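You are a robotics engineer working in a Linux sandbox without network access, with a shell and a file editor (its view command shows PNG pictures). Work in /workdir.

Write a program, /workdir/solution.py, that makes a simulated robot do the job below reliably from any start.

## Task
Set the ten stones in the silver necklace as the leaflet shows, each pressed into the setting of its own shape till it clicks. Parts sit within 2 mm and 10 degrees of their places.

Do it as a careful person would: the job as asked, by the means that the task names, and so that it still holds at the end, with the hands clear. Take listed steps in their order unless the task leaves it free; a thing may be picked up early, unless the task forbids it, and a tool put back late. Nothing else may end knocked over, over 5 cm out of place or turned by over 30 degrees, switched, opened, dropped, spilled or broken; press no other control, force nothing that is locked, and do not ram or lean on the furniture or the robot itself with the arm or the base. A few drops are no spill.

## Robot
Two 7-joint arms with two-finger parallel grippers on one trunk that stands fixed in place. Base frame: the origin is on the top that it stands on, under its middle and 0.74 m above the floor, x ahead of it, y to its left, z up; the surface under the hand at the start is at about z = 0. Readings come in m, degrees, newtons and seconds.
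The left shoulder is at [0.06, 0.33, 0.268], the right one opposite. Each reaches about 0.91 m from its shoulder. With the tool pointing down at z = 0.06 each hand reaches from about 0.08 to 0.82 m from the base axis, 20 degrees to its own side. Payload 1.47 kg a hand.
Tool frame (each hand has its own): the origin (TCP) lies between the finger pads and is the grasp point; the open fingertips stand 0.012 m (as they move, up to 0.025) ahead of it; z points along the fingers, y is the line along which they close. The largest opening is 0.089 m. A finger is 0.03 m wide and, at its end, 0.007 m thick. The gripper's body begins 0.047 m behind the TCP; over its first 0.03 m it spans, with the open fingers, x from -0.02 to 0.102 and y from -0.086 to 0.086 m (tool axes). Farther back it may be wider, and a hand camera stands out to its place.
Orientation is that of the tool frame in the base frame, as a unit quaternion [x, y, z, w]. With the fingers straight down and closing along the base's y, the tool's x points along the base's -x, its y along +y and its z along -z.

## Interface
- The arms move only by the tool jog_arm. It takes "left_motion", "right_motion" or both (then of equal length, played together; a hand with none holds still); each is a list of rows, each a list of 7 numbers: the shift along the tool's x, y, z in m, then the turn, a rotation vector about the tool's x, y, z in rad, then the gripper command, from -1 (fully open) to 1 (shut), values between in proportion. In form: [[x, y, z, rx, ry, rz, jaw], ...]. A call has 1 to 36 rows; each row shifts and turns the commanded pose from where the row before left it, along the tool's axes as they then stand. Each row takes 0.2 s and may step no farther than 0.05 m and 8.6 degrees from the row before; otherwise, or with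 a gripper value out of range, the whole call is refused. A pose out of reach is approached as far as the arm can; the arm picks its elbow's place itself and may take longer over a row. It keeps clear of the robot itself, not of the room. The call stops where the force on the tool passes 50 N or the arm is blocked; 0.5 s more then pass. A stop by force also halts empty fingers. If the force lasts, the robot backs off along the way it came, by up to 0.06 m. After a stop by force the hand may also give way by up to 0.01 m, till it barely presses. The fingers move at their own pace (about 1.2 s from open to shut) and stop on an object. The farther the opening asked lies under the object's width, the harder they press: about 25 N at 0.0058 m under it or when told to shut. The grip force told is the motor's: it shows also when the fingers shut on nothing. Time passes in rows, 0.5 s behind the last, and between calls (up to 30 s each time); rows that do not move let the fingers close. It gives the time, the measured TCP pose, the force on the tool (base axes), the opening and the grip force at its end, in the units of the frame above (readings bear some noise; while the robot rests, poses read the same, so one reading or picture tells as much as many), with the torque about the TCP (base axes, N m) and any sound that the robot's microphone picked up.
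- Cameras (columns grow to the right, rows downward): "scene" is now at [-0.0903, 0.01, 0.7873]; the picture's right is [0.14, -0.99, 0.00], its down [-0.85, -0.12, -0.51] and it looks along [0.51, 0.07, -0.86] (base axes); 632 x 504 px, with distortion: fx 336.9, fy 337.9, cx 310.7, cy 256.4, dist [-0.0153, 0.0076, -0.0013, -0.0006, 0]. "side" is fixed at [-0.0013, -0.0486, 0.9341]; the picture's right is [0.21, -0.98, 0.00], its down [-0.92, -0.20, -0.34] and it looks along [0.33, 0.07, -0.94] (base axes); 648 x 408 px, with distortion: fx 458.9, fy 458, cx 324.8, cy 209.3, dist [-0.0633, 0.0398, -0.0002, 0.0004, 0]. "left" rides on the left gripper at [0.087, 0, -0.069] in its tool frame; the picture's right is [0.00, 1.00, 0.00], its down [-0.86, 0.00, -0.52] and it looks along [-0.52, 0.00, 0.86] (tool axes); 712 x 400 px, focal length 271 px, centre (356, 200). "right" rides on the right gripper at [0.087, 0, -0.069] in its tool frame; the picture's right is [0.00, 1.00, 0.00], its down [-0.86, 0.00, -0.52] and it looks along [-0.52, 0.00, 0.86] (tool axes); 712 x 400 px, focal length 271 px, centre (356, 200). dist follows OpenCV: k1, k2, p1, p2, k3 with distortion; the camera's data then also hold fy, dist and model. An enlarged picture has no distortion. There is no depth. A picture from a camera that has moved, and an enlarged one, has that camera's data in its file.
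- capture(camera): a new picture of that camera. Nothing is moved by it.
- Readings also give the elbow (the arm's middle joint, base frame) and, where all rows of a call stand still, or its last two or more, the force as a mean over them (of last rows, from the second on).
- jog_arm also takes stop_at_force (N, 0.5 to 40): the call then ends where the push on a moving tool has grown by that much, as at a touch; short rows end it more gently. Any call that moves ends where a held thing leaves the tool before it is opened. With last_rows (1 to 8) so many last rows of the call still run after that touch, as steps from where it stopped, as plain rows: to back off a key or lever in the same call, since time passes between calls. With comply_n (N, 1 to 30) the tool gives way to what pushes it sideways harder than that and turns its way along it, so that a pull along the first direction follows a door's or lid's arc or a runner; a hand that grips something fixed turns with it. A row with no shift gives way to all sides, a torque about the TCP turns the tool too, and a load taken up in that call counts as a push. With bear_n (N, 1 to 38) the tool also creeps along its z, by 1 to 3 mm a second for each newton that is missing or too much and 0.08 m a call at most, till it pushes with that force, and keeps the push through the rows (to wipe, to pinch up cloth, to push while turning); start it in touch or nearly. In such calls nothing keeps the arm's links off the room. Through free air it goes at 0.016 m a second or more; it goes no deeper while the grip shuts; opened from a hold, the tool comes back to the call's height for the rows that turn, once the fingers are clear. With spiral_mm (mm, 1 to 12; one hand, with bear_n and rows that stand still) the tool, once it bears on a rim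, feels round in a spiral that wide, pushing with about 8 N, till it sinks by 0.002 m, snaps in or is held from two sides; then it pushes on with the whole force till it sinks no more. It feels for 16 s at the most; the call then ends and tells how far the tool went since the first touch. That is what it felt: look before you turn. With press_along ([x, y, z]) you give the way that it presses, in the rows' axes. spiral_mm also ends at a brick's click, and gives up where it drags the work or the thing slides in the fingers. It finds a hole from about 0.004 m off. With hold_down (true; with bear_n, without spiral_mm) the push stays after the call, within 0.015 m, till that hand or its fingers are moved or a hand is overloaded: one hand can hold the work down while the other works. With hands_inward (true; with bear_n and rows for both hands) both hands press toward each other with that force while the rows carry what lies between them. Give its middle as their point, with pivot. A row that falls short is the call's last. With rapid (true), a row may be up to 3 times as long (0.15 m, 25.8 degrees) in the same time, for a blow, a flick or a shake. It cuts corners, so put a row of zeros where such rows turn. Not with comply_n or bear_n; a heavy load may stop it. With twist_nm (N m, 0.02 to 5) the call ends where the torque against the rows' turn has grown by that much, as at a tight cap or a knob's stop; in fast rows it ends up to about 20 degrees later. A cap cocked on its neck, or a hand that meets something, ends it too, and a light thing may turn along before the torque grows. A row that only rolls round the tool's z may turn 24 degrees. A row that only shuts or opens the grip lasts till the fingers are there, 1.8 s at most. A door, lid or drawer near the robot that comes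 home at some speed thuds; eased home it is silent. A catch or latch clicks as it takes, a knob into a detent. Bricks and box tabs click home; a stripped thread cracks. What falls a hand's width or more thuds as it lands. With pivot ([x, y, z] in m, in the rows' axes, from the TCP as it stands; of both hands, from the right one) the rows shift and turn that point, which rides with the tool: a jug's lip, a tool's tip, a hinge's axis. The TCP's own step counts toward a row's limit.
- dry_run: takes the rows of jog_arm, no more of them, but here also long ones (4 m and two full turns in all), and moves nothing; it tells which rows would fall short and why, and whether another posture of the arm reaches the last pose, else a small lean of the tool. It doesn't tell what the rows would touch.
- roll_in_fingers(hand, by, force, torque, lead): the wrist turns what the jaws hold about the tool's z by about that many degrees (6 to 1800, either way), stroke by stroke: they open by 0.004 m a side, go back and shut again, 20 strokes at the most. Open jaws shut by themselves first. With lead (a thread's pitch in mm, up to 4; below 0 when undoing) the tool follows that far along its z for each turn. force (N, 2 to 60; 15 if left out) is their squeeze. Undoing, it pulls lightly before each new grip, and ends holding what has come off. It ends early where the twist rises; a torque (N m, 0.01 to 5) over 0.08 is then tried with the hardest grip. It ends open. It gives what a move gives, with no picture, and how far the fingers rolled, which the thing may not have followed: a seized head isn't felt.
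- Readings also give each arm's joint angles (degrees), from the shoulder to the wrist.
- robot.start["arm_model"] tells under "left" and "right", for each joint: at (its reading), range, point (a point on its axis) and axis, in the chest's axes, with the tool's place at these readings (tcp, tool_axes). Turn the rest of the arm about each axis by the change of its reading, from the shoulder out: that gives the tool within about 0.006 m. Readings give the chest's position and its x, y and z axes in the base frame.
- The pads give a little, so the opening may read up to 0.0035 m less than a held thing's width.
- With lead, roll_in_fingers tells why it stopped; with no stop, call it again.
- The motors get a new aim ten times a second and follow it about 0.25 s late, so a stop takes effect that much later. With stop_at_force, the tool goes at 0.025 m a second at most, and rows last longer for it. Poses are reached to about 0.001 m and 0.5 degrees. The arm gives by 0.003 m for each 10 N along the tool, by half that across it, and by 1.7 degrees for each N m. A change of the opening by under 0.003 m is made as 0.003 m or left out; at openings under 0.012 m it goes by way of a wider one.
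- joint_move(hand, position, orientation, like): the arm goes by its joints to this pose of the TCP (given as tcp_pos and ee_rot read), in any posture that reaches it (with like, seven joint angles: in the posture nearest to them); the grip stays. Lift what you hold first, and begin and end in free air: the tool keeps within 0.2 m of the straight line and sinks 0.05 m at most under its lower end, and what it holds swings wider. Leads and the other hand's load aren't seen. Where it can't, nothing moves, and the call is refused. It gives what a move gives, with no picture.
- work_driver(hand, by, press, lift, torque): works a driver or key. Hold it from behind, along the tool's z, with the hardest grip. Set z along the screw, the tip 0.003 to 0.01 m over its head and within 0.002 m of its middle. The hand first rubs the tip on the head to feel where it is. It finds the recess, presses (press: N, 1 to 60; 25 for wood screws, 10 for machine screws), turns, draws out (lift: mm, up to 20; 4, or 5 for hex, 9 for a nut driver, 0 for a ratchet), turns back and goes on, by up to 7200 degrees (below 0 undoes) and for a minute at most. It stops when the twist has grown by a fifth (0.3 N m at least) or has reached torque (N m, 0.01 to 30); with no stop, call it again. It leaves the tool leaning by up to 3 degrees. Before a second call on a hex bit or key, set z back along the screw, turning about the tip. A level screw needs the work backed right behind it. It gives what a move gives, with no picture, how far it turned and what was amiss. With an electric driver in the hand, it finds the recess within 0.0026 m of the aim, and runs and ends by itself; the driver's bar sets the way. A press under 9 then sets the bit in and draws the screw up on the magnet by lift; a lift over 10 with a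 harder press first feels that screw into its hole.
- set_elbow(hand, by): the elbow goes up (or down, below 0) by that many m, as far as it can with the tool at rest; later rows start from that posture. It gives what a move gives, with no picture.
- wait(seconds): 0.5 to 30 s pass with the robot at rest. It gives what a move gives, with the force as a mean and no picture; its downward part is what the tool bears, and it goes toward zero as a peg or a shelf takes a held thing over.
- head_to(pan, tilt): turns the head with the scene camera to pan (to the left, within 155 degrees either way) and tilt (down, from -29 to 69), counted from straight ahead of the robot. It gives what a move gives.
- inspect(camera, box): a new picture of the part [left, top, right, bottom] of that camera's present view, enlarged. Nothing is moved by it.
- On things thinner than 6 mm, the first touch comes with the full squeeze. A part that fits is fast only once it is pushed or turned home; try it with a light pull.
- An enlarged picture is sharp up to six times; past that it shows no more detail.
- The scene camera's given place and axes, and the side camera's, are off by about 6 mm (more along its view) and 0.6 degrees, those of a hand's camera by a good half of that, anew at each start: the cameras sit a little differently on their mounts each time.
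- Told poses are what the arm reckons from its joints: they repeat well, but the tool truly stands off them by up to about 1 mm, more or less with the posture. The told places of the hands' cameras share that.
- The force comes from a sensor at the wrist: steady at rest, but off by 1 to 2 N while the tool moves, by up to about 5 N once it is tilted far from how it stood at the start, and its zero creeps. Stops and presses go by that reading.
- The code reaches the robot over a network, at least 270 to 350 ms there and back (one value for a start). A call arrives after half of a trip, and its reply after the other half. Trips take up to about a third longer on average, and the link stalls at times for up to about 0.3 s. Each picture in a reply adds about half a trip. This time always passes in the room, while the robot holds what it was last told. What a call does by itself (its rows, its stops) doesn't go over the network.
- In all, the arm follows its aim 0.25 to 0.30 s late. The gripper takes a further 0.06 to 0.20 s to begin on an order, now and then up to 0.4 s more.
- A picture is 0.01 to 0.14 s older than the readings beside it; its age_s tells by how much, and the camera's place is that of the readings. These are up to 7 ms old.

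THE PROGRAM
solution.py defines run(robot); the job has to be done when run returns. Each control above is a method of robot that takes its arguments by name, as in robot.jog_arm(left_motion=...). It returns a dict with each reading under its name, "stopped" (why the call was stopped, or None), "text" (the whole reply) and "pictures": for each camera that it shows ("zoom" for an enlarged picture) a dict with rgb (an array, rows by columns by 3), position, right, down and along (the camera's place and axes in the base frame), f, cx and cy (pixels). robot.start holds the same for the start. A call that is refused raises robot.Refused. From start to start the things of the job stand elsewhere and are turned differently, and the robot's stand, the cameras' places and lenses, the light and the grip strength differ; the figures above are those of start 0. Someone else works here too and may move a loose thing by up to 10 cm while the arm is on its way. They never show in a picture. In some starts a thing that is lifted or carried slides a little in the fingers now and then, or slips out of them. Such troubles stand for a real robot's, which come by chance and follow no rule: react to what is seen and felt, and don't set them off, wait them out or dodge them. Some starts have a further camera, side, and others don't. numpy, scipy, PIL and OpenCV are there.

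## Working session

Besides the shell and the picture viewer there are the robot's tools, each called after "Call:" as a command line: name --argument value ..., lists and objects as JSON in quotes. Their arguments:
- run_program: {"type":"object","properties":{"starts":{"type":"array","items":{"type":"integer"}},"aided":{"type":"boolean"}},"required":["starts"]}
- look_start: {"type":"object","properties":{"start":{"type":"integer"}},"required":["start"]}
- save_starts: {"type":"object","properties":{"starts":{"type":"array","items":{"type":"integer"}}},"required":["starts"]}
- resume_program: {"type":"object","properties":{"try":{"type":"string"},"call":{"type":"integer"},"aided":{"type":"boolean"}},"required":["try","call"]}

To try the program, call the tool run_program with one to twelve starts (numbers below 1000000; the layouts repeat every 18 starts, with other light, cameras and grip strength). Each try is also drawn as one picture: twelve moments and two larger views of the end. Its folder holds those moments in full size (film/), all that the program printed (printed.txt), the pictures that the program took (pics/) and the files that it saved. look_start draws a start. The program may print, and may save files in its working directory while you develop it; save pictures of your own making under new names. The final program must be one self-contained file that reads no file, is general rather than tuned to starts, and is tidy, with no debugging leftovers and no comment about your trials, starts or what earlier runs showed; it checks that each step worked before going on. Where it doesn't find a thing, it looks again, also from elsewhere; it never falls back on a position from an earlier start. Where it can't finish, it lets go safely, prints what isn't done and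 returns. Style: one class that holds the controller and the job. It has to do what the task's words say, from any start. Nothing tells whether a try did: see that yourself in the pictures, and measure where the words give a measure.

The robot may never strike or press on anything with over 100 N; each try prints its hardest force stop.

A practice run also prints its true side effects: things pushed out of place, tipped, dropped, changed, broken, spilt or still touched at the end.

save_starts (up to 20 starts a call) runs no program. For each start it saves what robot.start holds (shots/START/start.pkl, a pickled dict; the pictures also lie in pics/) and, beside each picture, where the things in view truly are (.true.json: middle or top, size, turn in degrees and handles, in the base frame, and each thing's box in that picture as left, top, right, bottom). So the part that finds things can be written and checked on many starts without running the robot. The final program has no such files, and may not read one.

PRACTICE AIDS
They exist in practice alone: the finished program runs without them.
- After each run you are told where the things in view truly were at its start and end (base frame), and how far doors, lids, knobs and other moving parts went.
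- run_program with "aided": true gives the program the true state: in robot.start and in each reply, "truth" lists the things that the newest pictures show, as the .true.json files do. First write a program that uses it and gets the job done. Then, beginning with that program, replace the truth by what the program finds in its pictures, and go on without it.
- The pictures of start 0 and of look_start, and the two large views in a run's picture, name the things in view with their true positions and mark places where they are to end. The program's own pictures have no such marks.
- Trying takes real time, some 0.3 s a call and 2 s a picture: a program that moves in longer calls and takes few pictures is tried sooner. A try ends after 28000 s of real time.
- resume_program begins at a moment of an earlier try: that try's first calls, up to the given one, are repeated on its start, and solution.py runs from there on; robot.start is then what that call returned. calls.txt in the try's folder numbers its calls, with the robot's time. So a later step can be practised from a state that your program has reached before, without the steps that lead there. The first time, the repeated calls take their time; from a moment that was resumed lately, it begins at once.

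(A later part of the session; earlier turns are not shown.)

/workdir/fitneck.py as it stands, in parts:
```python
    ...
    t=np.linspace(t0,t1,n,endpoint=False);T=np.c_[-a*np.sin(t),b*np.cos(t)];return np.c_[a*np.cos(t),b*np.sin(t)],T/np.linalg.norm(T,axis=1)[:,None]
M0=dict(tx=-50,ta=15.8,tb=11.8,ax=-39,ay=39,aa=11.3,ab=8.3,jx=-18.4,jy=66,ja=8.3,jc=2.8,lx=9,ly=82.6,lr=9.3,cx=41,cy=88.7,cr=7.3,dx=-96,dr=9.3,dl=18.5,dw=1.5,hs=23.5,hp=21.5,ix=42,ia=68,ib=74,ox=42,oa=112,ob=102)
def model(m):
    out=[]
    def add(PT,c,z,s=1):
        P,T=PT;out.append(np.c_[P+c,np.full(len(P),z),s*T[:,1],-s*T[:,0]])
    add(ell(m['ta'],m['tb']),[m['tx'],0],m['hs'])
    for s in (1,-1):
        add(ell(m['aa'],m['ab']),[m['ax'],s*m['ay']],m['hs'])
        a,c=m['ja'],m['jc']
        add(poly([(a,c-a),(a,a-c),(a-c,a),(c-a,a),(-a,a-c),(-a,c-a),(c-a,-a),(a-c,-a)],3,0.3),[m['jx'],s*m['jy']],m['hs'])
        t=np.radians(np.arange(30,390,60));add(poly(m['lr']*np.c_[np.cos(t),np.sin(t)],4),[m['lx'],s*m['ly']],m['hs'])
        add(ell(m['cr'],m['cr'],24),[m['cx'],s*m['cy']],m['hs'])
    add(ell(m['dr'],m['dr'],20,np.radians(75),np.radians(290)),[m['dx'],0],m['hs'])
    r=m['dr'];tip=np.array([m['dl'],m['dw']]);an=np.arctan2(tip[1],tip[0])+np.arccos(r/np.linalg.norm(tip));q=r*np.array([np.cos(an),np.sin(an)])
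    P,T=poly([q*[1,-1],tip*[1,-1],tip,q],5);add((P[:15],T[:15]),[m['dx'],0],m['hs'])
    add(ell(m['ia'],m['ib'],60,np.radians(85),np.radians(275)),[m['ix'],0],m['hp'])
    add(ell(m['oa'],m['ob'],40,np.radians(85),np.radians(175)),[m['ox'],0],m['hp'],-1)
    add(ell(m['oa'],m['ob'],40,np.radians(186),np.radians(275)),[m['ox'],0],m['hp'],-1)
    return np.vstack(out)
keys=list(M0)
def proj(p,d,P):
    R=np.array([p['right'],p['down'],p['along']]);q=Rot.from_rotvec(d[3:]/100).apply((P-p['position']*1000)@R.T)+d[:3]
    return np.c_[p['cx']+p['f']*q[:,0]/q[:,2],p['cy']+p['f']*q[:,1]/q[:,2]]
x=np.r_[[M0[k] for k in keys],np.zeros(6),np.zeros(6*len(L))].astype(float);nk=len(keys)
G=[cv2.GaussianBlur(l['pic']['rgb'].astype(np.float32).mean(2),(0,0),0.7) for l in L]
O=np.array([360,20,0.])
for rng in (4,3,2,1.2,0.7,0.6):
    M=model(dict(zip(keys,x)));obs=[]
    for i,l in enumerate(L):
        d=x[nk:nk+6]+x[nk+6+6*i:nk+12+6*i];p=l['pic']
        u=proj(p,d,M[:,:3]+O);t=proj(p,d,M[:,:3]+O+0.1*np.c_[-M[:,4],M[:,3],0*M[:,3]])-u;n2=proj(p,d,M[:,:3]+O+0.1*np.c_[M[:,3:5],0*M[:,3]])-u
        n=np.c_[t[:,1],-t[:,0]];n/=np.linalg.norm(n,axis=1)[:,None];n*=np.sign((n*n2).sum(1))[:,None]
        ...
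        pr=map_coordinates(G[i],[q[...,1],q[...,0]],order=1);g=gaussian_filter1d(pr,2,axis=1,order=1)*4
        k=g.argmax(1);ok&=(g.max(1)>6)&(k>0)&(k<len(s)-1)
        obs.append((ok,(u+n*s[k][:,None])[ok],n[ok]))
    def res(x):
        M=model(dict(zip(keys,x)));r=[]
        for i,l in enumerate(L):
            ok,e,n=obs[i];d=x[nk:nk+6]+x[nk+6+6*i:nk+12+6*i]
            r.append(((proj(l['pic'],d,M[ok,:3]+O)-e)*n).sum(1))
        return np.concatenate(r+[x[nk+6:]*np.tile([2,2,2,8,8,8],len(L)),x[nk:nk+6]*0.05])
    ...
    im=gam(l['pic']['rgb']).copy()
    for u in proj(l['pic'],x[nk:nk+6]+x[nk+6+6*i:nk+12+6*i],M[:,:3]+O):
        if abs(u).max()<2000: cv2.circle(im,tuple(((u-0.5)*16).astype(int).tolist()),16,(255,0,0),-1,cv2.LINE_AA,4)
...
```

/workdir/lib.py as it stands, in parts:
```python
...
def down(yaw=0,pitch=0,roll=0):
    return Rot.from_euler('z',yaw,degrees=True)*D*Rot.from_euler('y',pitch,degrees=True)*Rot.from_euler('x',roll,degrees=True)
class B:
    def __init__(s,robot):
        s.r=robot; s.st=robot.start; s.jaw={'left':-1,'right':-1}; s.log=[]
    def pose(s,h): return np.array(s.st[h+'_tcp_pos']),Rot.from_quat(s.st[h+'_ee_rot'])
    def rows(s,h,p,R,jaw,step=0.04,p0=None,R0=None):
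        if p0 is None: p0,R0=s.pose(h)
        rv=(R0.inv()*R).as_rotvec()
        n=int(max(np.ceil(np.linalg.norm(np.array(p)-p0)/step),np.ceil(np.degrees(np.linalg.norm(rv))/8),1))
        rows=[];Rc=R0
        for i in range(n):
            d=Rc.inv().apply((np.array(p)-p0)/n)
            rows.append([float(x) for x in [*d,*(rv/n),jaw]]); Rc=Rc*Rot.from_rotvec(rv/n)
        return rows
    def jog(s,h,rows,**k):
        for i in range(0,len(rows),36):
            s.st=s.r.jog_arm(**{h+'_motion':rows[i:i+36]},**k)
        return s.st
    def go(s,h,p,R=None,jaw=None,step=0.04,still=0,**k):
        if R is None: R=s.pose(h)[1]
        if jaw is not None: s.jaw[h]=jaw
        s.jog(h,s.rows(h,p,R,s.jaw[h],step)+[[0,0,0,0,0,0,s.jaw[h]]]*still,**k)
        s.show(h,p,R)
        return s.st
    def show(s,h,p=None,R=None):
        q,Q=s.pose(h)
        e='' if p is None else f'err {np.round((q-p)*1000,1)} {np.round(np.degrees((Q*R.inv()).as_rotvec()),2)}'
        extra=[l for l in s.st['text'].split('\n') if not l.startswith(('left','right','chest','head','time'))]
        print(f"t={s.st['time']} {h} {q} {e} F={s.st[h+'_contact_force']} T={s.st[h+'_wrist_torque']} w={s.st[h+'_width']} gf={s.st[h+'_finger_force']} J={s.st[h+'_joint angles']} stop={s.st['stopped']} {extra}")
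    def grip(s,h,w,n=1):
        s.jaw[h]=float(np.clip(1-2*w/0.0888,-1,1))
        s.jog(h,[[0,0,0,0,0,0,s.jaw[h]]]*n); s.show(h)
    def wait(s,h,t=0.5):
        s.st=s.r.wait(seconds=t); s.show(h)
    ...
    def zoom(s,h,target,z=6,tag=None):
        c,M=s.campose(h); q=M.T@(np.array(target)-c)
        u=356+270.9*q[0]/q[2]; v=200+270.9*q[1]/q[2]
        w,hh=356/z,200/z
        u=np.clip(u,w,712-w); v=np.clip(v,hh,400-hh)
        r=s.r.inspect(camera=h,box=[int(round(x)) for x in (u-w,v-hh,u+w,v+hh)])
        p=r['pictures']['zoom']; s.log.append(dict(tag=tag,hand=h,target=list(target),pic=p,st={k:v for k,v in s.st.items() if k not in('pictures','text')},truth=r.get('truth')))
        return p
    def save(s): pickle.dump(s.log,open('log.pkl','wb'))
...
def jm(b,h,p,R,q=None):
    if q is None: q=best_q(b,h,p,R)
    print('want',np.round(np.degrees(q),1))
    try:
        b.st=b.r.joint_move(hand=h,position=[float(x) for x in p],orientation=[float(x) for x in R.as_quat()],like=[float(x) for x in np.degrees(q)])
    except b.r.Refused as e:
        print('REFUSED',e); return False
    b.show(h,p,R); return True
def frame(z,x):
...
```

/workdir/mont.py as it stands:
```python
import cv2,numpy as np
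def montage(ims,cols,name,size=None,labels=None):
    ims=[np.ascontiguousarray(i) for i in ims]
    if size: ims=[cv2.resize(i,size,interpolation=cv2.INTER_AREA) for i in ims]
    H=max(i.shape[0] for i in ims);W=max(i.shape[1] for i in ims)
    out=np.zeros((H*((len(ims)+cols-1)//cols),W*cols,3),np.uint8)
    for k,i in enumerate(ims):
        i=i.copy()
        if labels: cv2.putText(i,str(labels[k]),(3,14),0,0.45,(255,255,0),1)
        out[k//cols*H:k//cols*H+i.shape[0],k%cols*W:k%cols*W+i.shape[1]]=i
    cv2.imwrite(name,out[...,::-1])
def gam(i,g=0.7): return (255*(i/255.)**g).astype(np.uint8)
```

View /workdir/v/a.png

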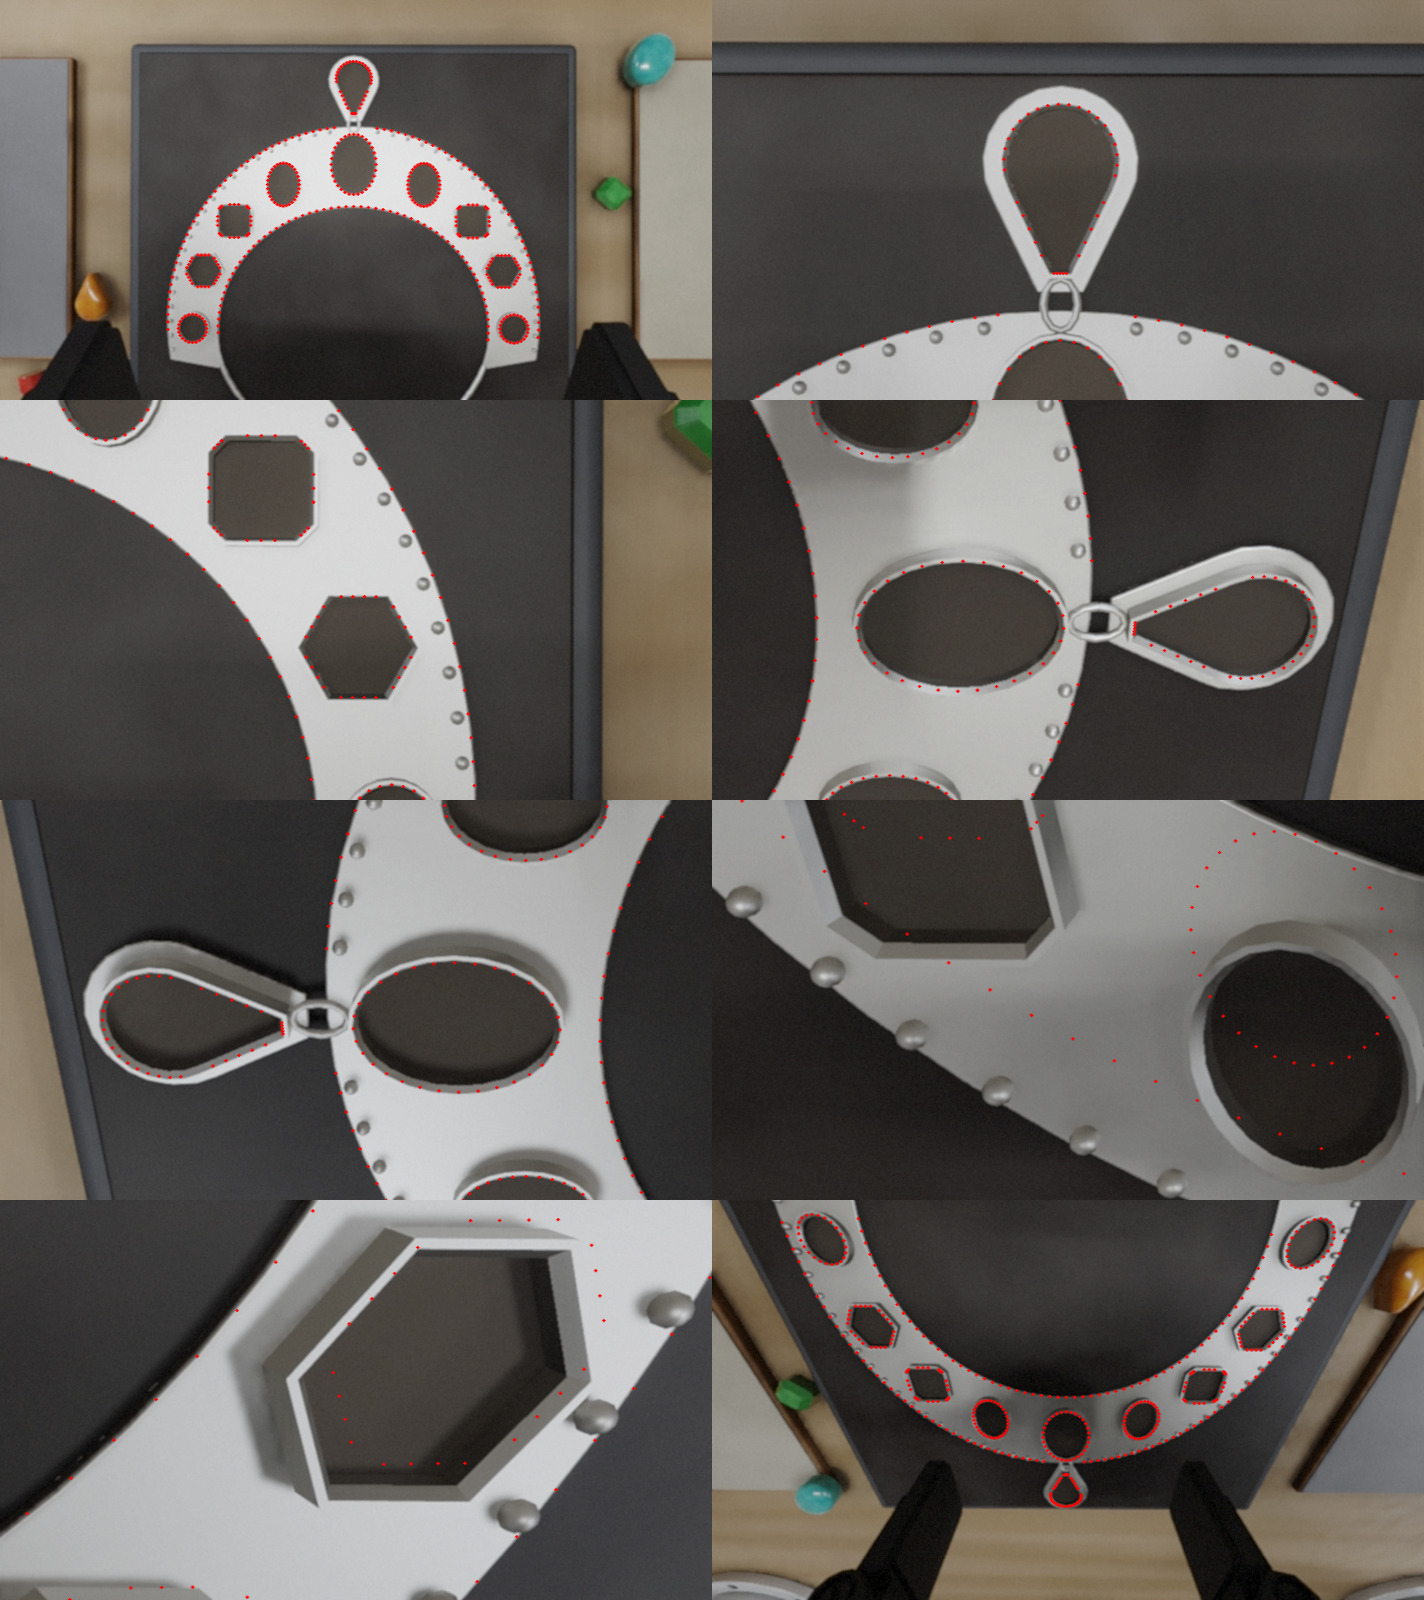

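```bash
cd /workdir && python3 - <<'EOF'
s=open('fitneck.py').read()
s=s.replace("M0=dict(tx=-50","M0={'tx': -54.18, 'ta': 16.4, 'tb': 12.16, 'ax': -43.15, 'ay': 38.24, 'aa': 11.7, 'ab': 8.63, 'jx': -23.31, 'jy': 64.9, 'ja': 8.95, 'jc': 3.03, 'lx': 3.88, 'ly': 81.65, 'lr': 9.95, 'cx': 35.16, 'cy': 87.39, 'cr': 7.68, 'dx': -100.78, 'dr': 9.54, 'dl': 18.91, 'dw': 1.75, 'hs': 24.44, 'hp': 20.43, 'ix': 36.0, 'ia': 67.21, 'ib': 74.16, 'ox': 31.3, 'oa': 106.45, 'ob': 101.93,'lead':0.7,'deep':1.5}\n_=dict(tx=-50")
s=s.replace("""    return np.vstack(out)
""","""    return np.vstack(out)
def seen(m,M,cam):
    M=M.copy();n=len(M)-140;v=cam-O-M[:,:3];sl=-(v[:,:2]*M[:,3:5]).sum(1)/v[:,2]
    low=sl>0.35;low[n:]=False
    use=(sl>0.45)|(sl<-0.55)|(np.linalg.norm(v[:,:2],axis=1)/v[:,2]<0.2);use[n:]=True
    return low,use
def shift(m,M,low):
    M=M.copy();M[low,:2]-=m['lead']*M[low,3:5];M[low,2]-=m['deep'];return M
""")
s=s.replace("for rng in (4,3,2,1.2,0.7,0.6):\n    M=model(dict(zip(keys,x)));obs=[]","x[nk:nk+6]=[-0.621,3.399,-2.383,-0.061,-0.057,0.524]\nfor rng in (1.5,1.2,0.7,0.5,0.4):\n    m=dict(zip(keys,x));MM=model(m);obs=[]")
s=s.replace("p=l['pic']\n        u=","p=l['pic'];low,use=seen(m,MM,p['position']*1000);M=shift(m,MM,low)\n        u=")
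s=s.replace("ok&=(g.max(1)>6)","ok&=use&(g.max(1)>4)").replace("n[ok]))","n[ok],low))")
s=s.replace("M=model(dict(zip(keys,x)));r=[]","m=dict(zip(keys,x));MM=model(m);r=[]").replace("ok,e,n=obs[i];","ok,e,n,low=obs[i];M=shift(m,MM,low);")
s=s.replace("x[nk+6+6*i:nk+12+6*i],M[:,:3]+O):","x[nk+6+6*i:nk+12+6*i],shift(dict(zip(keys,x)),M,obs[i][3])[obs[i][0],:3]+O):")
open('fitneck.py','w').write(s)
EOF
python3 fitneck.py
```

```text
1.5 0.31363753131477656 2077
1.2 0.29706266086054745 2087
0.7 0.295930373721376 2101
0.5 0.27034011853641976 2101
0.4 0.2669385803834759 2101
{'tx': -54.05, 'ta': 16.37, 'tb': 12.33, 'ax': -43.17, 'ay': 38.17, 'aa': 11.92, 'ab': 8.91, 'jx': -23.14, 'jy': 64.77, 'ja': 9.01, 'jc': 3.01, 'lx': 4.15, 'ly': 81.38, 'lr': 10.21, 'cx': 35.3, 'cy': 87.2, 'cr': 7.78, 'dx': -100.49, 'dr': 9.87, 'dl': 18.88, 'dw': 1.76, 'hs': 24.61, 'hp': 20.98, 'ix': 36.01, 'ia': 67.05, 'ib': 74.02, 'ox': 31.46, 'oa': 106.36, 'ob': 101.82, 'lead': 0.6, 'deep': 1.34}
[-0.671  2.596 -2.326 -0.403 -0.043  0.527]
[[ 0.132  0.08  -0.214  0.004  0.025 -0.002]
 [ 0.152  0.036 -0.261 -0.008  0.015  0.137]
 [ 0.07  -0.028  1.162  0.007  0.008  0.078]
 [-0.011  0.073  0.974 -0.004 -0.02   0.036]
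 [-0.423 -0.107  2.002  0.017 -0.036  0.028]
 [-0.025 -0.553  1.686  0.047 -0.018  0.13 ]
 [-0.085  0.165 -0.809  0.07   0.055 -0.08 ]
 [-0.02  -0.08   0.153 -0.01   0.032 -0.117]
 [ 0.067  0.106 -0.188 -0.026  0.024  0.012]
 [ 0.001  0.    -0.133 -0.019 -0.001  0.03 ]
 [ 0.017  0.37  -1.205  0.027 -0.054 -0.338]
 [-0.084 -0.227  0.104 -0.038 -0.019  0.004]
 [-0.188 -0.082 -0.28   0.004 -0.01   0.011]
 [-0.136 -0.078  0.002 -0.034 -0.038 -0.051]
 [ 0.274  0.013  0.738 -0.009  0.006 -0.006]
 [ 0.137  0.128 -0.226 -0.006  0.028 -0.259]]
```

View /workdir/v/a.png

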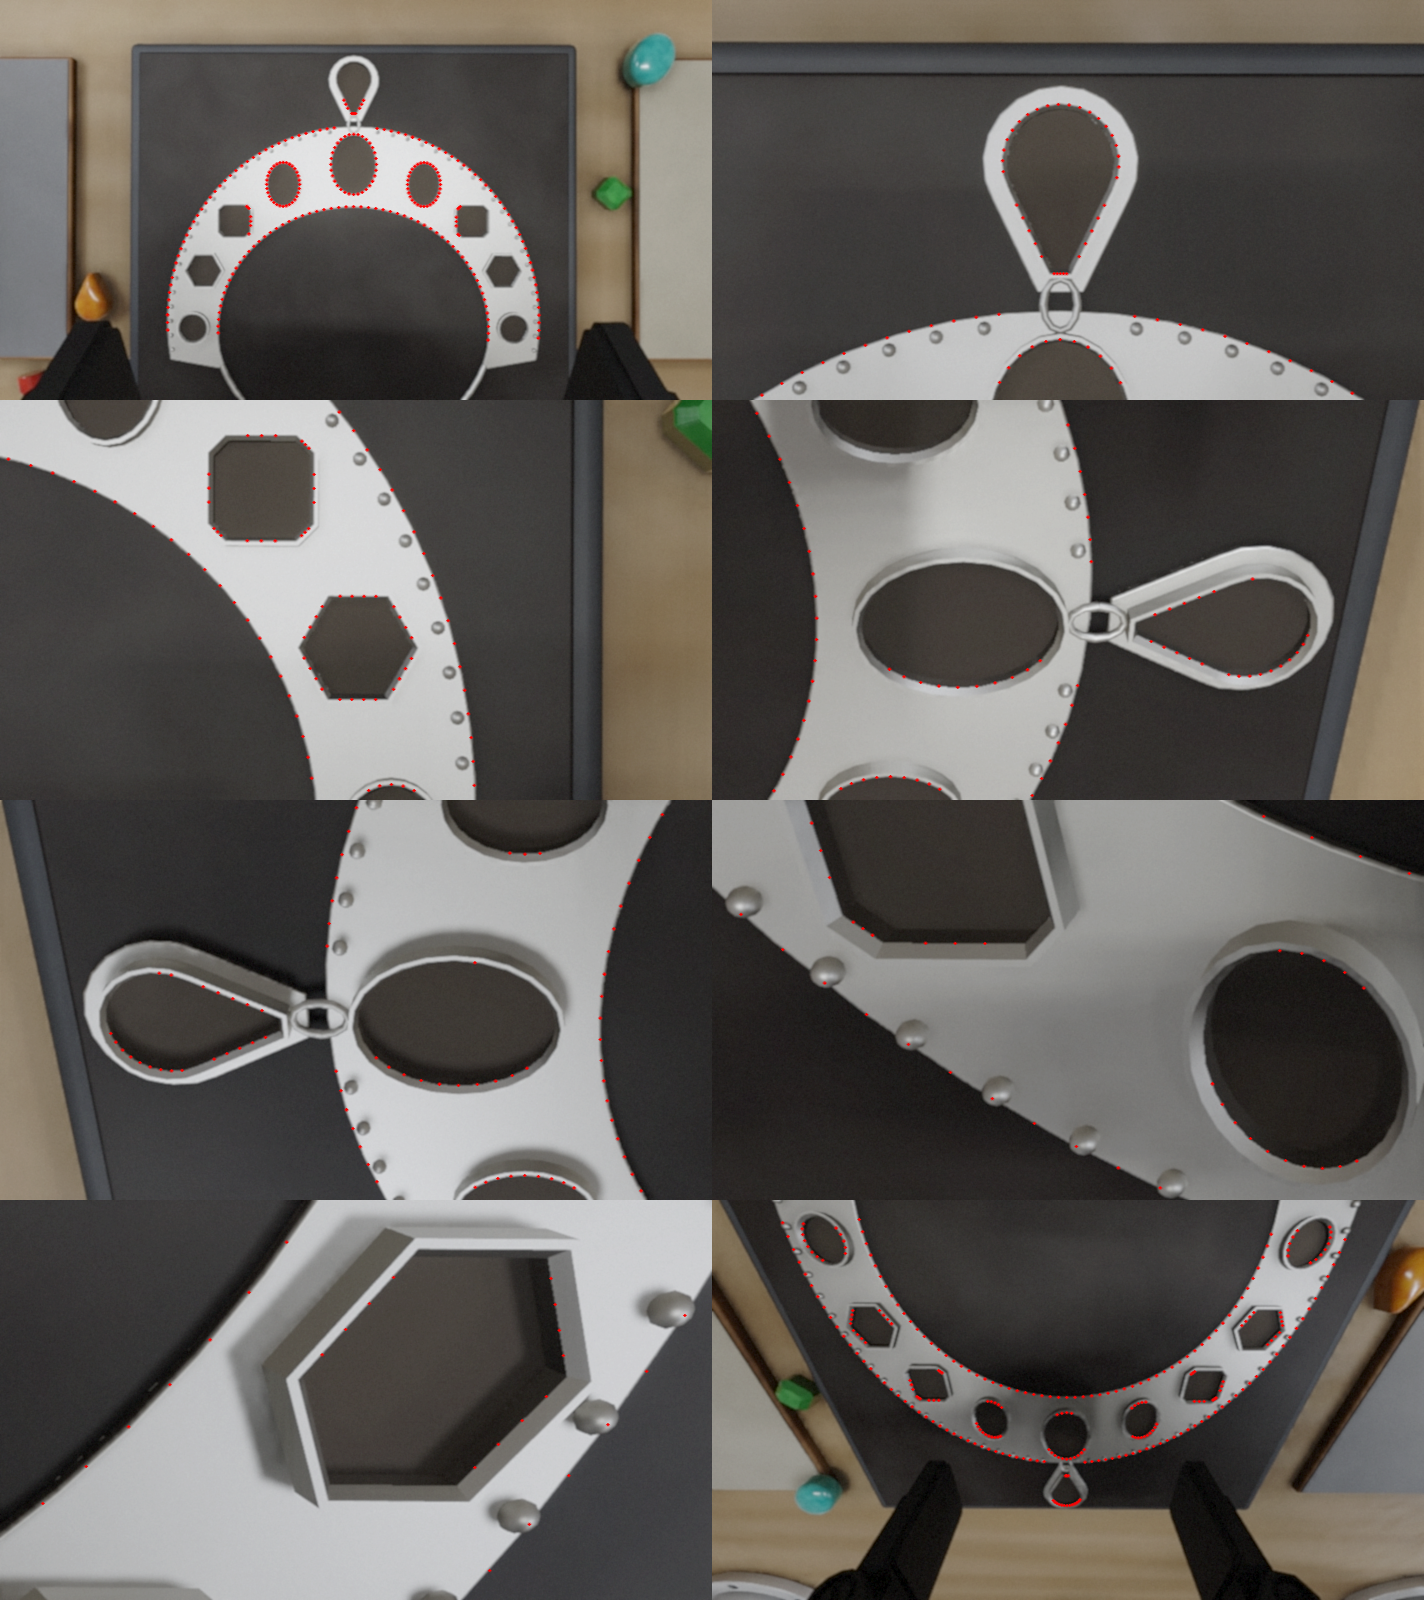

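```bash
cd /workdir && python3 - <<'EOF'
s=open('lib.py').read()
s=s.replace("        if p0 is None: p0,R0=s.pose(h)\n","        if p0 is None: p0,R0=s.cmd.get(h) or s.pose(h)\n")
s=s.replace("s.log=[]","s.log=[]; s.cmd={}")
s=s.replace("        if R is None: R=s.pose(h)[1]\n","        if R is None: R=(s.cmd.get(h) or s.pose(h))[1]\n")
s=s.replace("        s.show(h,p,R)\n        return s.st","        s.cmd[h]=None if s.st['stopped'] or 'bear_n' in k else (np.array(p),R)\n        s.show(h,p,R)\n        return s.st")
s=s.replace("    b.show(h,p,R); return True","    b.cmd[h]=(np.array(p),R); b.show(h,p,R); return True")
s=s.replace(""" J={s.st[h+'_joint angles']}""","")
s+='''
NECK={'turq':[(-54.05,0)],'amber':[(-100.49,0)],'ameth':[(-43.17,38.17),(-43.17,-38.17)],'jade':[(-23.14,64.77),(-23.14,-64.77)],'lapis':[(4.15,81.38),(4.15,-81.38)],'carn':[(35.3,87.2),(35.3,-87.2)]}
def tr(b,name,near):
    r=b.r.capture(camera='scene')
    t=min((t for t in r['truth'] if name in t['name']),key=lambda t:np.linalg.norm(np.array(t['centre'][:2])-near[:2])); print('   TRUTH',t); return t
'''
open('lib.py','w').write(s)
EOF
cat > solution.py <<'EOF'
import sys; sys.path.insert(0,'/workdir')
from lib import *
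def run(robot):
    b=B(robot); h='right'
    N=np.array([0.36,0.02,0])
    jm(b,'left',[0.33,0.40,0.3],down(180))
    R=down(180)
    jm(b,h,[0.38,-0.34,0.06],R)
    for w in (0.016,0.03,0.0):
        b.grip(h,w); b.go(h,[0.38,-0.34,0.032],R)
        b.go(h,[0.38,-0.34,0.015],R,step=0.001,stop_at_force=2); b.wait(h)
        b.go(h,[0.38,-0.34,0.06],R)
    b.grip(h,0.026)
    S=np.array([0.386,-0.235,0.008])
    b.go(h,S+[0,0,0.06],R); b.go(h,S+[0,0,0.025+0.0045],R,still=2)
    b.zoom(h,S,4,'pre')
    b.grip(h,0.0); b.wait(h)
    b.zoom(h,S,4,'grip')
    b.go(h,S+[0,0,0.08],R)
    T=N+[-0.02314,-0.06477,0.025]
    b.go(h,T+[0,0,0.06],R)
    b.go(h,T+[0,0,0.0295+0.004],R,still=2)
    b.zoom(h,T,5,'hover'); b.zoom(h,T,1.5,'hover')
    for k in range(3):
        b.go(h,T+[0,0,0.0295-0.008],R,step=0.001,stop_at_force=4); b.wait(h)
        b.zoom(h,T,5,'touch'); print([t for t in b.log[-1]['truth'] if 'jade' in t['name']])
    for f in (10,15,20,30):
        b.jog(h,[[0,0,0,0,0,0,1]]*6,bear_n=f); b.show(h); b.cmd[h]=None
        b.zoom(h,T,5,f'bear{f}'); print([t for t in b.log[-1]['truth'] if 'jade' in t['name']])
    b.grip(h,0.022)
    b.go(h,T+[0,0,0.06],R)
    b.zoom(h,T,5,'after'); print([t for t in b.log[-1]['truth'] if 'jade' in t['name']])
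    b.save()
EOF
cat > show.py <<'EOF'
import sys,glob,pickle
from mont import *
R=sorted(glob.glob('runs/*'))[-1]
L=pickle.load(open(R+'/log.pkl','rb'))
ims=[gam(l['pic']['rgb'],0.65) for l in L];lab=[f"{i} {l['tag']}" for i,l in enumerate(L)]
for k,c in enumerate('abcdef'):
    if ims[12*k:12*k+12]: montage(ims[12*k:12*k+12],3,f'v/{c}.png',size=(570,320),labels=lab[12*k:])
print(open(R+'/printed.txt').read())
EOF
```

```text
(no output)
```

Call:
run_program --starts '[0]' --aided true

```text
start 0: the program ran to its end; ended at 75 s after 49 calls; force stops 0; side effects: none; picture: runs/008_start0/film.png
truly, at the start (base frame, m): large oval turquoise middle [0.246, 0.187, 0.015], turned -120.0 degrees; amber drop middle [0.381, -0.13, 0.006], turned 93.0 degrees; oval amethyst middle [0.341, -0.226, 0.014], turned -103.0 degrees; oval amethyst middle [0.233, 0.319, 0.006], turned 96.0 degrees; square jade middle [0.321, 0.169, 0.006], turned -42.0 degrees; square jade middle [0.386, -0.235, 0.014], turned -90.0 degrees; six-sided lapis middle [0.301, -0.235, 0.014], turned 82.0 degrees; six-sided lapis middle [0.323, 0.304, 0.014], turned 78.0 degrees; round carnelian middle [0.428, 0.266, 0.006], turned -73.0 degrees; round carnelian middle [0.431, -0.164, 0.007], turned -79.0 degrees; necklace leaflet middle [0.619, -0.001, 0.133], turned -91.0 degrees; grey stone pad middle [0.33, -0.205, 0.004], turned -90.0 degrees; silver necklace middle [0.36, 0.02, 0.013], turned -90.0 degrees; cream stone pad middle [0.33, 0.245, 0.004], turned -90.0 degrees
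truly, at the end (base frame, m): large oval turquoise middle [0.246, 0.187, 0.015], turned -120.0 degrees; amber drop middle [0.381, -0.13, 0.006], turned 93.0 degrees; oval amethyst middle [0.341, -0.226, 0.014], turned -103.0 degrees; oval amethyst middle [0.233, 0.319, 0.006], turned 96.0 degrees; square jade middle [0.321, 0.169, 0.006], turned -42.0 degrees; square jade middle [0.337, -0.044, 0.029], turned -90.0 degrees; six-sided lapis middle [0.301, -0.235, 0.014], turned 82.0 degrees; six-sided lapis middle [0.323, 0.304, 0.014], turned 78.0 degrees; round carnelian middle [0.428, 0.266, 0.006], turned -73.0 degrees; round carnelian middle [0.431, -0.164, 0.007], turned -79.0 degrees; silver necklace middle [0.36, 0.02, 0.013], turned -90.0 degrees; grey stone pad middle [0.33, -0.205, 0.004], turned -90.0 degrees; necklace leaflet middle [0.619, -0.001, 0.133], turned -91.0 degrees; cream stone pad middle [0.33, 0.245, 0.004], turned -90.0 degrees
 -0.1, 0.8] T=[0.0, -0.01, -0.01] w=0.016 gf=24.9 stop=None []
[{'name': 'square jade', 'centre': [0.321, 0.169, 0.006], 'size': [0.016, 0.016, 0.011], 'yaw': -42.0, 'tilt': 0, 'foot_top_z': [0.0, 0.011]}, {'name': 'square jade', 'centre': [0.337, -0.044, 0.029], 'size': [0.016, 0.016, 0.011], 'yaw': -90.0, 'tilt': 0, 'foot_top_z': [0.023, 0.034]}]
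t=61.9 right [ 0.3366 -0.0443  0.0515]  F=[-1.2, -3.2, 9.7] T=[-0.08, 0.04, 0.02] w=0.016 gf=24.8 stop=None []
[{'name': 'square jade', 'centre': [0.321, 0.169, 0.006], 'size': [0.016, 0.016, 0.011], 'yaw': -42.0, 'tilt': 0, 'foot_top_z': [0.0, 0.011]}, {'name': 'square jade', 'centre': [0.337, -0.044, 0.028], 'size': [0.016, 0.016, 0.011], 'yaw': -90.0, 'tilt': 0, 'foot_top_z': [0.023, 0.034]}]
t=64.6 right [ 0.3367 -0.0443  0.0514]  F=[-2.9, -4.7, 14.4] T=[-0.14, 0.07, -0.01] w=0.016 gf=25.3 stop=None []
[{'name': 'square jade', 'centre': [0.321, 0.169, 0.006], 'size': [0.016, 0.016, 0.011], 'yaw': -42.0, 'tilt': 0, 'foot_top_z': [0.0, 0.011]}, {'name': 'square jade', 'centre': [0.337, -0.044, 0.028], 'size': [0.016, 0.016, 0.011], 'yaw': -90.0, 'tilt': 0, 'foot_top_z': [0.023, 0.034]}]
t=67.2 right [ 0.337  -0.0446  0.0507]  F=[-4.7, -6.4, 19.4] T=[-0.21, 0.07, -0.03] w=0.016 gf=24.9 stop=None []
[{'name': 'square jade', 'centre': [0.321, 0.169, 0.006], 'size': [0.016, 0.016, 0.011], 'yaw': -42.0, 'tilt': 0, 'foot_top_z': [0.0, 0.011]}, {'name': 'square jade', 'centre': [0.337, -0.044, 0.028], 'size': [0.016, 0.016, 0.011], 'yaw': -90.0, 'tilt': 0, 'foot_top_z': [0.023, 0.034]}]
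t=69.9 right [ 0.337  -0.0445  0.0507]  F=[-7.9, -9.9, 29.1] T=[-0.27, 0.14, 0.02] w=0.016 gf=25.0 stop=None []
[{'name': 'square jade', 'centre': [0.321, 0.169, 0.006], 'size': [0.016, 0.016, 0.011], 'yaw': -42.0, 'tilt': 0, 'foot_top_z': [0.0, 0.011]}, {'name': 'square jade', 'centre': [0.337, -0.044, 0.028], 'size': [0.016, 0.016, 0.011], 'yaw': -90.0, 'tilt': 0, 'foot_top_z': [0.023, 0.034]}]
t=72.8 right [ 0.337  -0.0446  0.051 ]  F=[0.0, -0.2, 0.3] T=[0.03, 0.0, 0.0] w=0.022 gf=0.1 stop=None []
t=74.0 right [ 0.3359 -0.0451  0.072 ] err [ -1.   -0.3 -13. ] [ 0.11 -0.   -0.11] F=[-0.1, -0.1, 0.2] T=[0.02, -0.02, -0.01] w=0.022 gf=0.1 stop=None []
[{'name': 'square jade', 'centre': [0.321, 0.169, 0.006], 'size': [0.016, 0.016, 0.011], 'yaw': -42.0, 'tilt': 0, 'foot_top_z': [0.0, 0.011]}, {'name': 'square jade', 'centre': [0.337, -0.044, 0.029], 'size': [0.016, 0.016, 0.011], 'yaw': -90.0, 'tilt': 0, 'foot_top_z': [0.023, 0.034]}]
```

```bash
cd /workdir && python3 show.py | cut -c1-700
```

```text
want [-15.6 -39.9   0.8 139.3   0.5  80.6 -15.1]
t=3.8 left [0.3301 0.3999 0.3004] err [ 0.1 -0.1  0.4] [-0.23 -0.23 -0.11] F=[0.2, -0.3, -0.1] T=[0.04, 0.02, 0.0] w=0.0888 gf=0.2 stop=None []
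want [ 30.6 -10.5 -34.6 158.9 -11.9  30.4   6.8]
t=7.8 right [ 0.3806 -0.3402  0.0595] err [ 0.6 -0.2 -0.5] [-0.11  0.23 -0.11] F=[-0.2, -0.1, 0.1] T=[0.01, -0.03, 0.0] w=0.0888 gf=0.1 stop=None []
t=9.9 right [ 0.3802 -0.3401  0.0597]  F=[0.0, 0.1, 0.0] T=[-0.01, -0.01, 0.0] w=0.0164 gf=0.0 stop=None []
t=11.1 right [ 0.3797 -0.3401  0.0318] err [-0.3 -0.1 -0.2] [-0.11  0.23 -0.11] F=[-0.4, -0.2, -0.1] T=[0.04, -0.05, 0.0] w=0.0164 gf=0.0 stop=None []
t=13.7 right [ 0.38   -0.3402  0.0259] err [ 0.  -0.2 10.9] [-0.11  0.11  0.  ] F=[-0.5, 0.0, 0.5] T=[0.0, -0.03, 0.0] w=0.0164 gf=0.0 stop=stopped in row 9 (right hand): the force on the tool changed by as much as was asked; the commanded pose now lies on the row's line, as far along as the tool got ["stopped in row 9 (right hand): the force on the tool changed by as much as was asked; the commanded pose now lies on the row's line, as far along as the tool got"]
t=15.1 right [ 0.3803 -0.3402  0.0259]  F=[-0.2, 0.0, 0.0] T=[0.01, -0.03, 0.0] w=0.0164 gf=0.0 stop=None []
t=16.2 right [ 0.3796 -0.3399  0.0599] err [-0.4  0.1 -0.1] [-0.11 -0.11  0.  ] F=[0.0, 0.3, 0.5] T=[-0.05, 0.0, 0.0] w=0.0164 gf=0.1 stop=None []
t=17.8 right [ 0.3797 -0.3399  0.0598]  F=[0.1, 0.2, 0.2] T=[-0.02, 0.01, 0.0] w=0.0304 gf=0.1 stop=None []
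t=18.9 right [ 0.3791 -0.3401  0.0318] err [-0.9 -0.1 -0.2] [-0.   -0.   -0.11] F=[-0.3, -0.1, -0.1] T=[0.02, -0.04, 0.0] w=0.0304 gf=0.0 stop=None []
t=21.5 right [ 0.3799 -0.3402  0.0255] err [-0.1 -0.2 10.5] [-0.   -0.11 -0.11] F=[0.0, 0.3, 0.6] T=[-0.04, 0.02, 0.0] w=0.0304 gf=0.1 stop=stopped in row 9 (right hand): the force on the tool changed by as much as was asked; the commanded pose now lies on the row's line, as far along as the tool got ["stopped in row 9 (right hand): the force on the tool changed by as much as was asked; the commanded pose now lies on the row's line, as far along as the tool got"]
t=22.9 right [ 0.3799 -0.3402  0.0255]  F=[0.1, 0.0, 0.5] T=[0.0, 0.03, 0.0] w=0.0304 gf=0.2 stop=None []
t=24.1 right [ 0.3794 -0.3394  0.0603] err [-0.6  0.6  0.3] [-0.   -0.34  0.  ] F=[-0.1, 0.0, 0.1] T=[-0.01, -0.04, 0.0] w=0.0304 gf=0.1 stop=None []
t=25.8 right [ 0.3794 -0.3394  0.0602]  F=[0.0, 0.2, 0.1] T=[-0.02, 0.0, 0.0] w=0.0 gf=17.9 stop=None []
t=26.9 right [ 0.3795 -0.3397  0.0321] err [-0.5  0.3  0.1] [-0.   -0.11 -0.11] F=[-0.2, 0.1, 0.2] T=[-0.01, -0.03, 0.0] w=0.0 gf=18.0 stop=None []
t=29.7 right [ 0.3805 -0.3401  0.0251] err [ 0.5 -0.1 10.1] [-0.   -0.23  0.  ] F=[0.4, 0.3, 0.6] T=[-0.02, 0.03, 0.0] w=0.0 gf=18.5 stop=stopped in row 10 (right hand): the force on the tool changed by as much as was asked; the commanded pose now lies on the row's line, as far along as the tool got ["stopped in row 10 (right hand): the force on the tool changed by as much as was asked; the commanded pose now lies on the row's line, as far along as the tool got"]
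t=31.1 right [ 0.3803 -0.3402  0.0251]  F=[0.0, 0.1, 0.2] T=[-0.01, -0.01, 0.0] w=0.0 gf=18.0 stop=None []
t=32.2 right [ 0.3792 -0.3394  0.0596] err [-0.8  0.6 -0.4] [0.   0.34 0.  ] F=[0.1, 0.2, 0.0] T=[-0.03, 0.01, 0.0] w=0.0 gf=18.1 stop=None []
t=34.0 right [ 0.3792 -0.3392  0.0596]  F=[0.0, -0.1, 0.0] T=[0.02, 0.0, -0.01] w=0.026 gf=0.0 stop=None []
t=35.6 right [ 0.3847 -0.2339  0.0677] err [-1.3  1.1 -0.3] [-0.11  0.34  0.  ] F=[0.1, -0.1, 0.1] T=[0.02, 0.01, -0.01] w=0.026 gf=0.1 stop=None []
t=37.1 right [ 0.3856 -0.2344  0.0371] err [-0.4  0.6 -0.4] [0.   0.46 0.  ] F=[0.0, -0.1, 0.1] T=[0.02, -0.01, 0.0] w=0.026 gf=0.1 stop=None []
t=39.2 right [ 0.3857 -0.2344  0.0371]  F=[0.1, 0.1, 0.2] T=[0.0, 0.01, 0.0] w=0.016 gf=25.0 stop=None []
t=40.7 right [ 0.3857 -0.2344  0.0372]  F=[0.0, 0.2, 0.4] T=[-0.03, 0.0, 0.0] w=0.016 gf=25.0 stop=None []
t=42.6 right [ 0.3855 -0.2344  0.0879] err [-0.5  0.6 -0.1] [0.11 0.23 0.  ] F=[0.0, -0.1, 0.1] T=[0.02, -0.01, 0.0] w=0.016 gf=24.7 stop=None []
t=44.8 right [ 0.3365 -0.0445  0.0853] err [-0.4  0.3  0.3] [0.11 0.23 0.11] F=[-0.1, -0.1, 0.2] T=[0.01, -0.02, 0.0] w=0.016 gf=24.9 stop=None []
t=46.4 right [ 0.3364 -0.0449  0.0589] err [-0.5 -0.1  0.4] [0.11 0.23 0.  ] F=[0.1, 0.1, 0.0] T=[-0.03, 0.01, 0.0] w=0.016 gf=24.5 stop=None []
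t=50.7 right [ 0.3363 -0.0444  0.0517] err [-0.6  0.4  5.2] [0.11 0.23 0.11] F=[0.2, -0.3, 1.2] T=[0.0, 0.0, 0.01] w=0.016 gf=24.9 stop=stopped in row 12 (right hand): the force on the tool changed by as much as was asked; the commanded pose now lies on the row's line, as far along as the tool got ["stopped in row 12 (right hand): the force on the tool changed by as much as was asked; the commanded pose now lies on the row's line, as far along as the tool got"]
t=52.2 right [ 0.3364 -0.0444  0.0517]  F=[0.0, 0.0, 0.7] T=[-0.02, 0.01, 0.0] w=0.016 gf=25.0 stop=None []
[{'name': 'square jade', 'centre': [0.321, 0.169, 0.006], 'size': [0.016, 0.016, 0.011], 'yaw': -42.0, 'tilt': 0, 'foot_top_z': [0.0, 0.011]}, {'name': 'square jade', 'centre': [0.337, -0.044, 0.029], 'size': [0.016, 0.016, 0.011], 'yaw': -90.0, 'tilt': 0, 'foot_top_z': [0.023, 0.034]}]
t=54.4 right [ 0.3365 -0.0443  0.0517] err [-0.4  0.5  5.2] [0.11 0.23 0.11] F=[0.0, -0.1, 1.0] T=[-0.01, 0.01, -0.01] w=0.016 gf=25.2 stop=stopped in row 4 (right hand): the force on the tool changed by as much as was asked; the commanded pose now lies on the row's line, as far along as the tool got ["stopped in row 4 (right hand): the force on the tool changed by as much as was asked; the commanded pose now lies on the row's line, as far along as the tool got"]
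t=55.7 right [ 0.3365 -0.0443  0.0517]  F=[0.0, -0.1, 0.8] T=[0.0, 0.01, -0.01] w=0.016 gf=24.4 stop=None []
[{'name': 'square jade', 'centre': [0.321, 0.169, 0.006], 'size': [0.016, 0.016, 0.011], 'yaw': -42.0, 'tilt': 0, 'foot_top_z': [0.0, 0.011]}, {'name': 'square jade', 'centre': [0.337, -0.044, 0.029], 'size': [0.016, 0.016, 0.011], 'yaw': -90.0, 'tilt': 0, 'foot_top_z': [0.023, 0.034]}]
t=57.9 right [ 0.3366 -0.0443  0.0517] err [-0.3  0.5  5.2] [0.11 0.23 0.11] F=[0.0, -0.1, 0.8] T=[-0.01, 0.0, 0.0] w=0.016 gf=24.5 stop=stopped in row 4 (right hand): the force on the tool changed by as much as was asked; the commanded pose now lies on the row's line, as far along as the tool got ["stopped in row 4 (right hand): the force on the tool changed by as much as was asked; the commanded pose now lies on the row's line, as far along as the tool got"]
t=59.2 right [ 0.3366 -0.0443  0.0517]  F=[0.0, -0.1, 0.8] T=[0.0, -0.01, -0.01] w=0.016 gf=24.9 stop=None []
[{'name': 'square jade', 'centre': [0.321, 0.169, 0.006], 'size': [0.016, 0.016, 0.011], 'yaw': -42.0, 'tilt': 0, 'foot_top_z': [0.0, 0.011]}, {'name': 'square jade', 'centre': [0.337, -0.044, 0.029], 'size': [0.016, 0.016, 0.011], 'yaw': -90.0, 'tilt': 0, 'foot_top_z': [0.023, 0.034]}]
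t=61.9 right [ 0.3366 -0.0443  0.0515]  F=[-1.2, -3.2, 9.7] T=[-0.08, 0.04, 0.02] w=0.016 gf=24.8 stop=None []
[{'name': 'square jade', 'centre': [0.321, 0.169, 0.006], 'size': [0.016, 0.016, 0.011], 'yaw': -42.0, 'tilt': 0, 'foot_top_z': [0.0, 0.011]}, {'name': 'square jade', 'centre': [0.337, -0.044, 0.028], 'size': [0.016, 0.016, 0.011], 'yaw': -90.0, 'tilt': 0, 'foot_top_z': [0.023, 0.034]}]
t=64.6 right [ 0.3367 -0.0443  0.0514]  F=[-2.9, -4.7, 14.4] T=[-0.14, 0.07, -0.01] w=0.016 gf=25.3 stop=None []
[{'name': 'square jade', 'centre': [0.321, 0.169, 0.006], 'size': [0.016, 0.016, 0.011], 'yaw': -42.0, 'tilt': 0, 'foot_top_z': [0.0, 0.011]}, {'name': 'square jade', 'centre': [0.337, -0.044, 0.028], 'size': [0.016, 0.016, 0.011], 'yaw': -90.0, 'tilt': 0, 'foot_top_z': [0.023, 0.034]}]
t=67.2 right [ 0.337  -0.0446  0.0507]  F=[-4.7, -6.4, 19.4] T=[-0.21, 0.07, -0.03] w=0.016 gf=24.9 stop=None []
[{'name': 'square jade', 'centre': [0.321, 0.169, 0.006], 'size': [0.016, 0.016, 0.011], 'yaw': -42.0, 'tilt': 0, 'foot_top_z': [0.0, 0.011]}, {'name': 'square jade', 'centre': [0.337, -0.044, 0.028], 'size': [0.016, 0.016, 0.011], 'yaw': -90.0, 'tilt': 0, 'foot_top_z': [0.023, 0.034]}]
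t=69.9 right [ 0.337  -0.0445  0.0507]  F=[-7.9, -9.9, 29.1] T=[-0.27, 0.14, 0.02] w=0.016 gf=25.0 stop=None []
[{'name': 'square jade', 'centre': [0.321, 0.169, 0.006], 'size': [0.016, 0.016, 0.011], 'yaw': -42.0, 'tilt': 0, 'foot_top_z': [0.0, 0.011]}, {'name': 'square jade', 'centre': [0.337, -0.044, 0.028], 'size': [0.016, 0.016, 0.011], 'yaw': -90.0, 'tilt': 0, 'foot_top_z': [0.023, 0.034]}]
t=72.8 right [ 0.337  -0.0446  0.051 ]  F=[0.0, -0.2, 0.3] T=[0.03, 0.0, 0.0] w=0.022 gf=0.1 stop=None []
t=74.0 right [ 0.3359 -0.0451  0.072 ] err [ -1.   -0.3 -13. ] [ 0.11 -0.   -0.11] F=[-0.1, -0.1, 0.2] T=[0.02, -0.02, -0.01] w=0.022 gf=0.1 stop=None []
[{'name': 'square jade', 'centre': [0.321, 0.169, 0.006], 'size': [0.016, 0.016, 0.011], 'yaw': -42.0, 'tilt': 0, 'foot_top_z': [0.0, 0.011]}, {'name': 'square jade', 'centre': [0.337, -0.044, 0.029], 'size': [0.016, 0.016, 0.011], 'yaw': -90.0, 'tilt': 0, 'foot_top_z': [0.023, 0.034]}]
```

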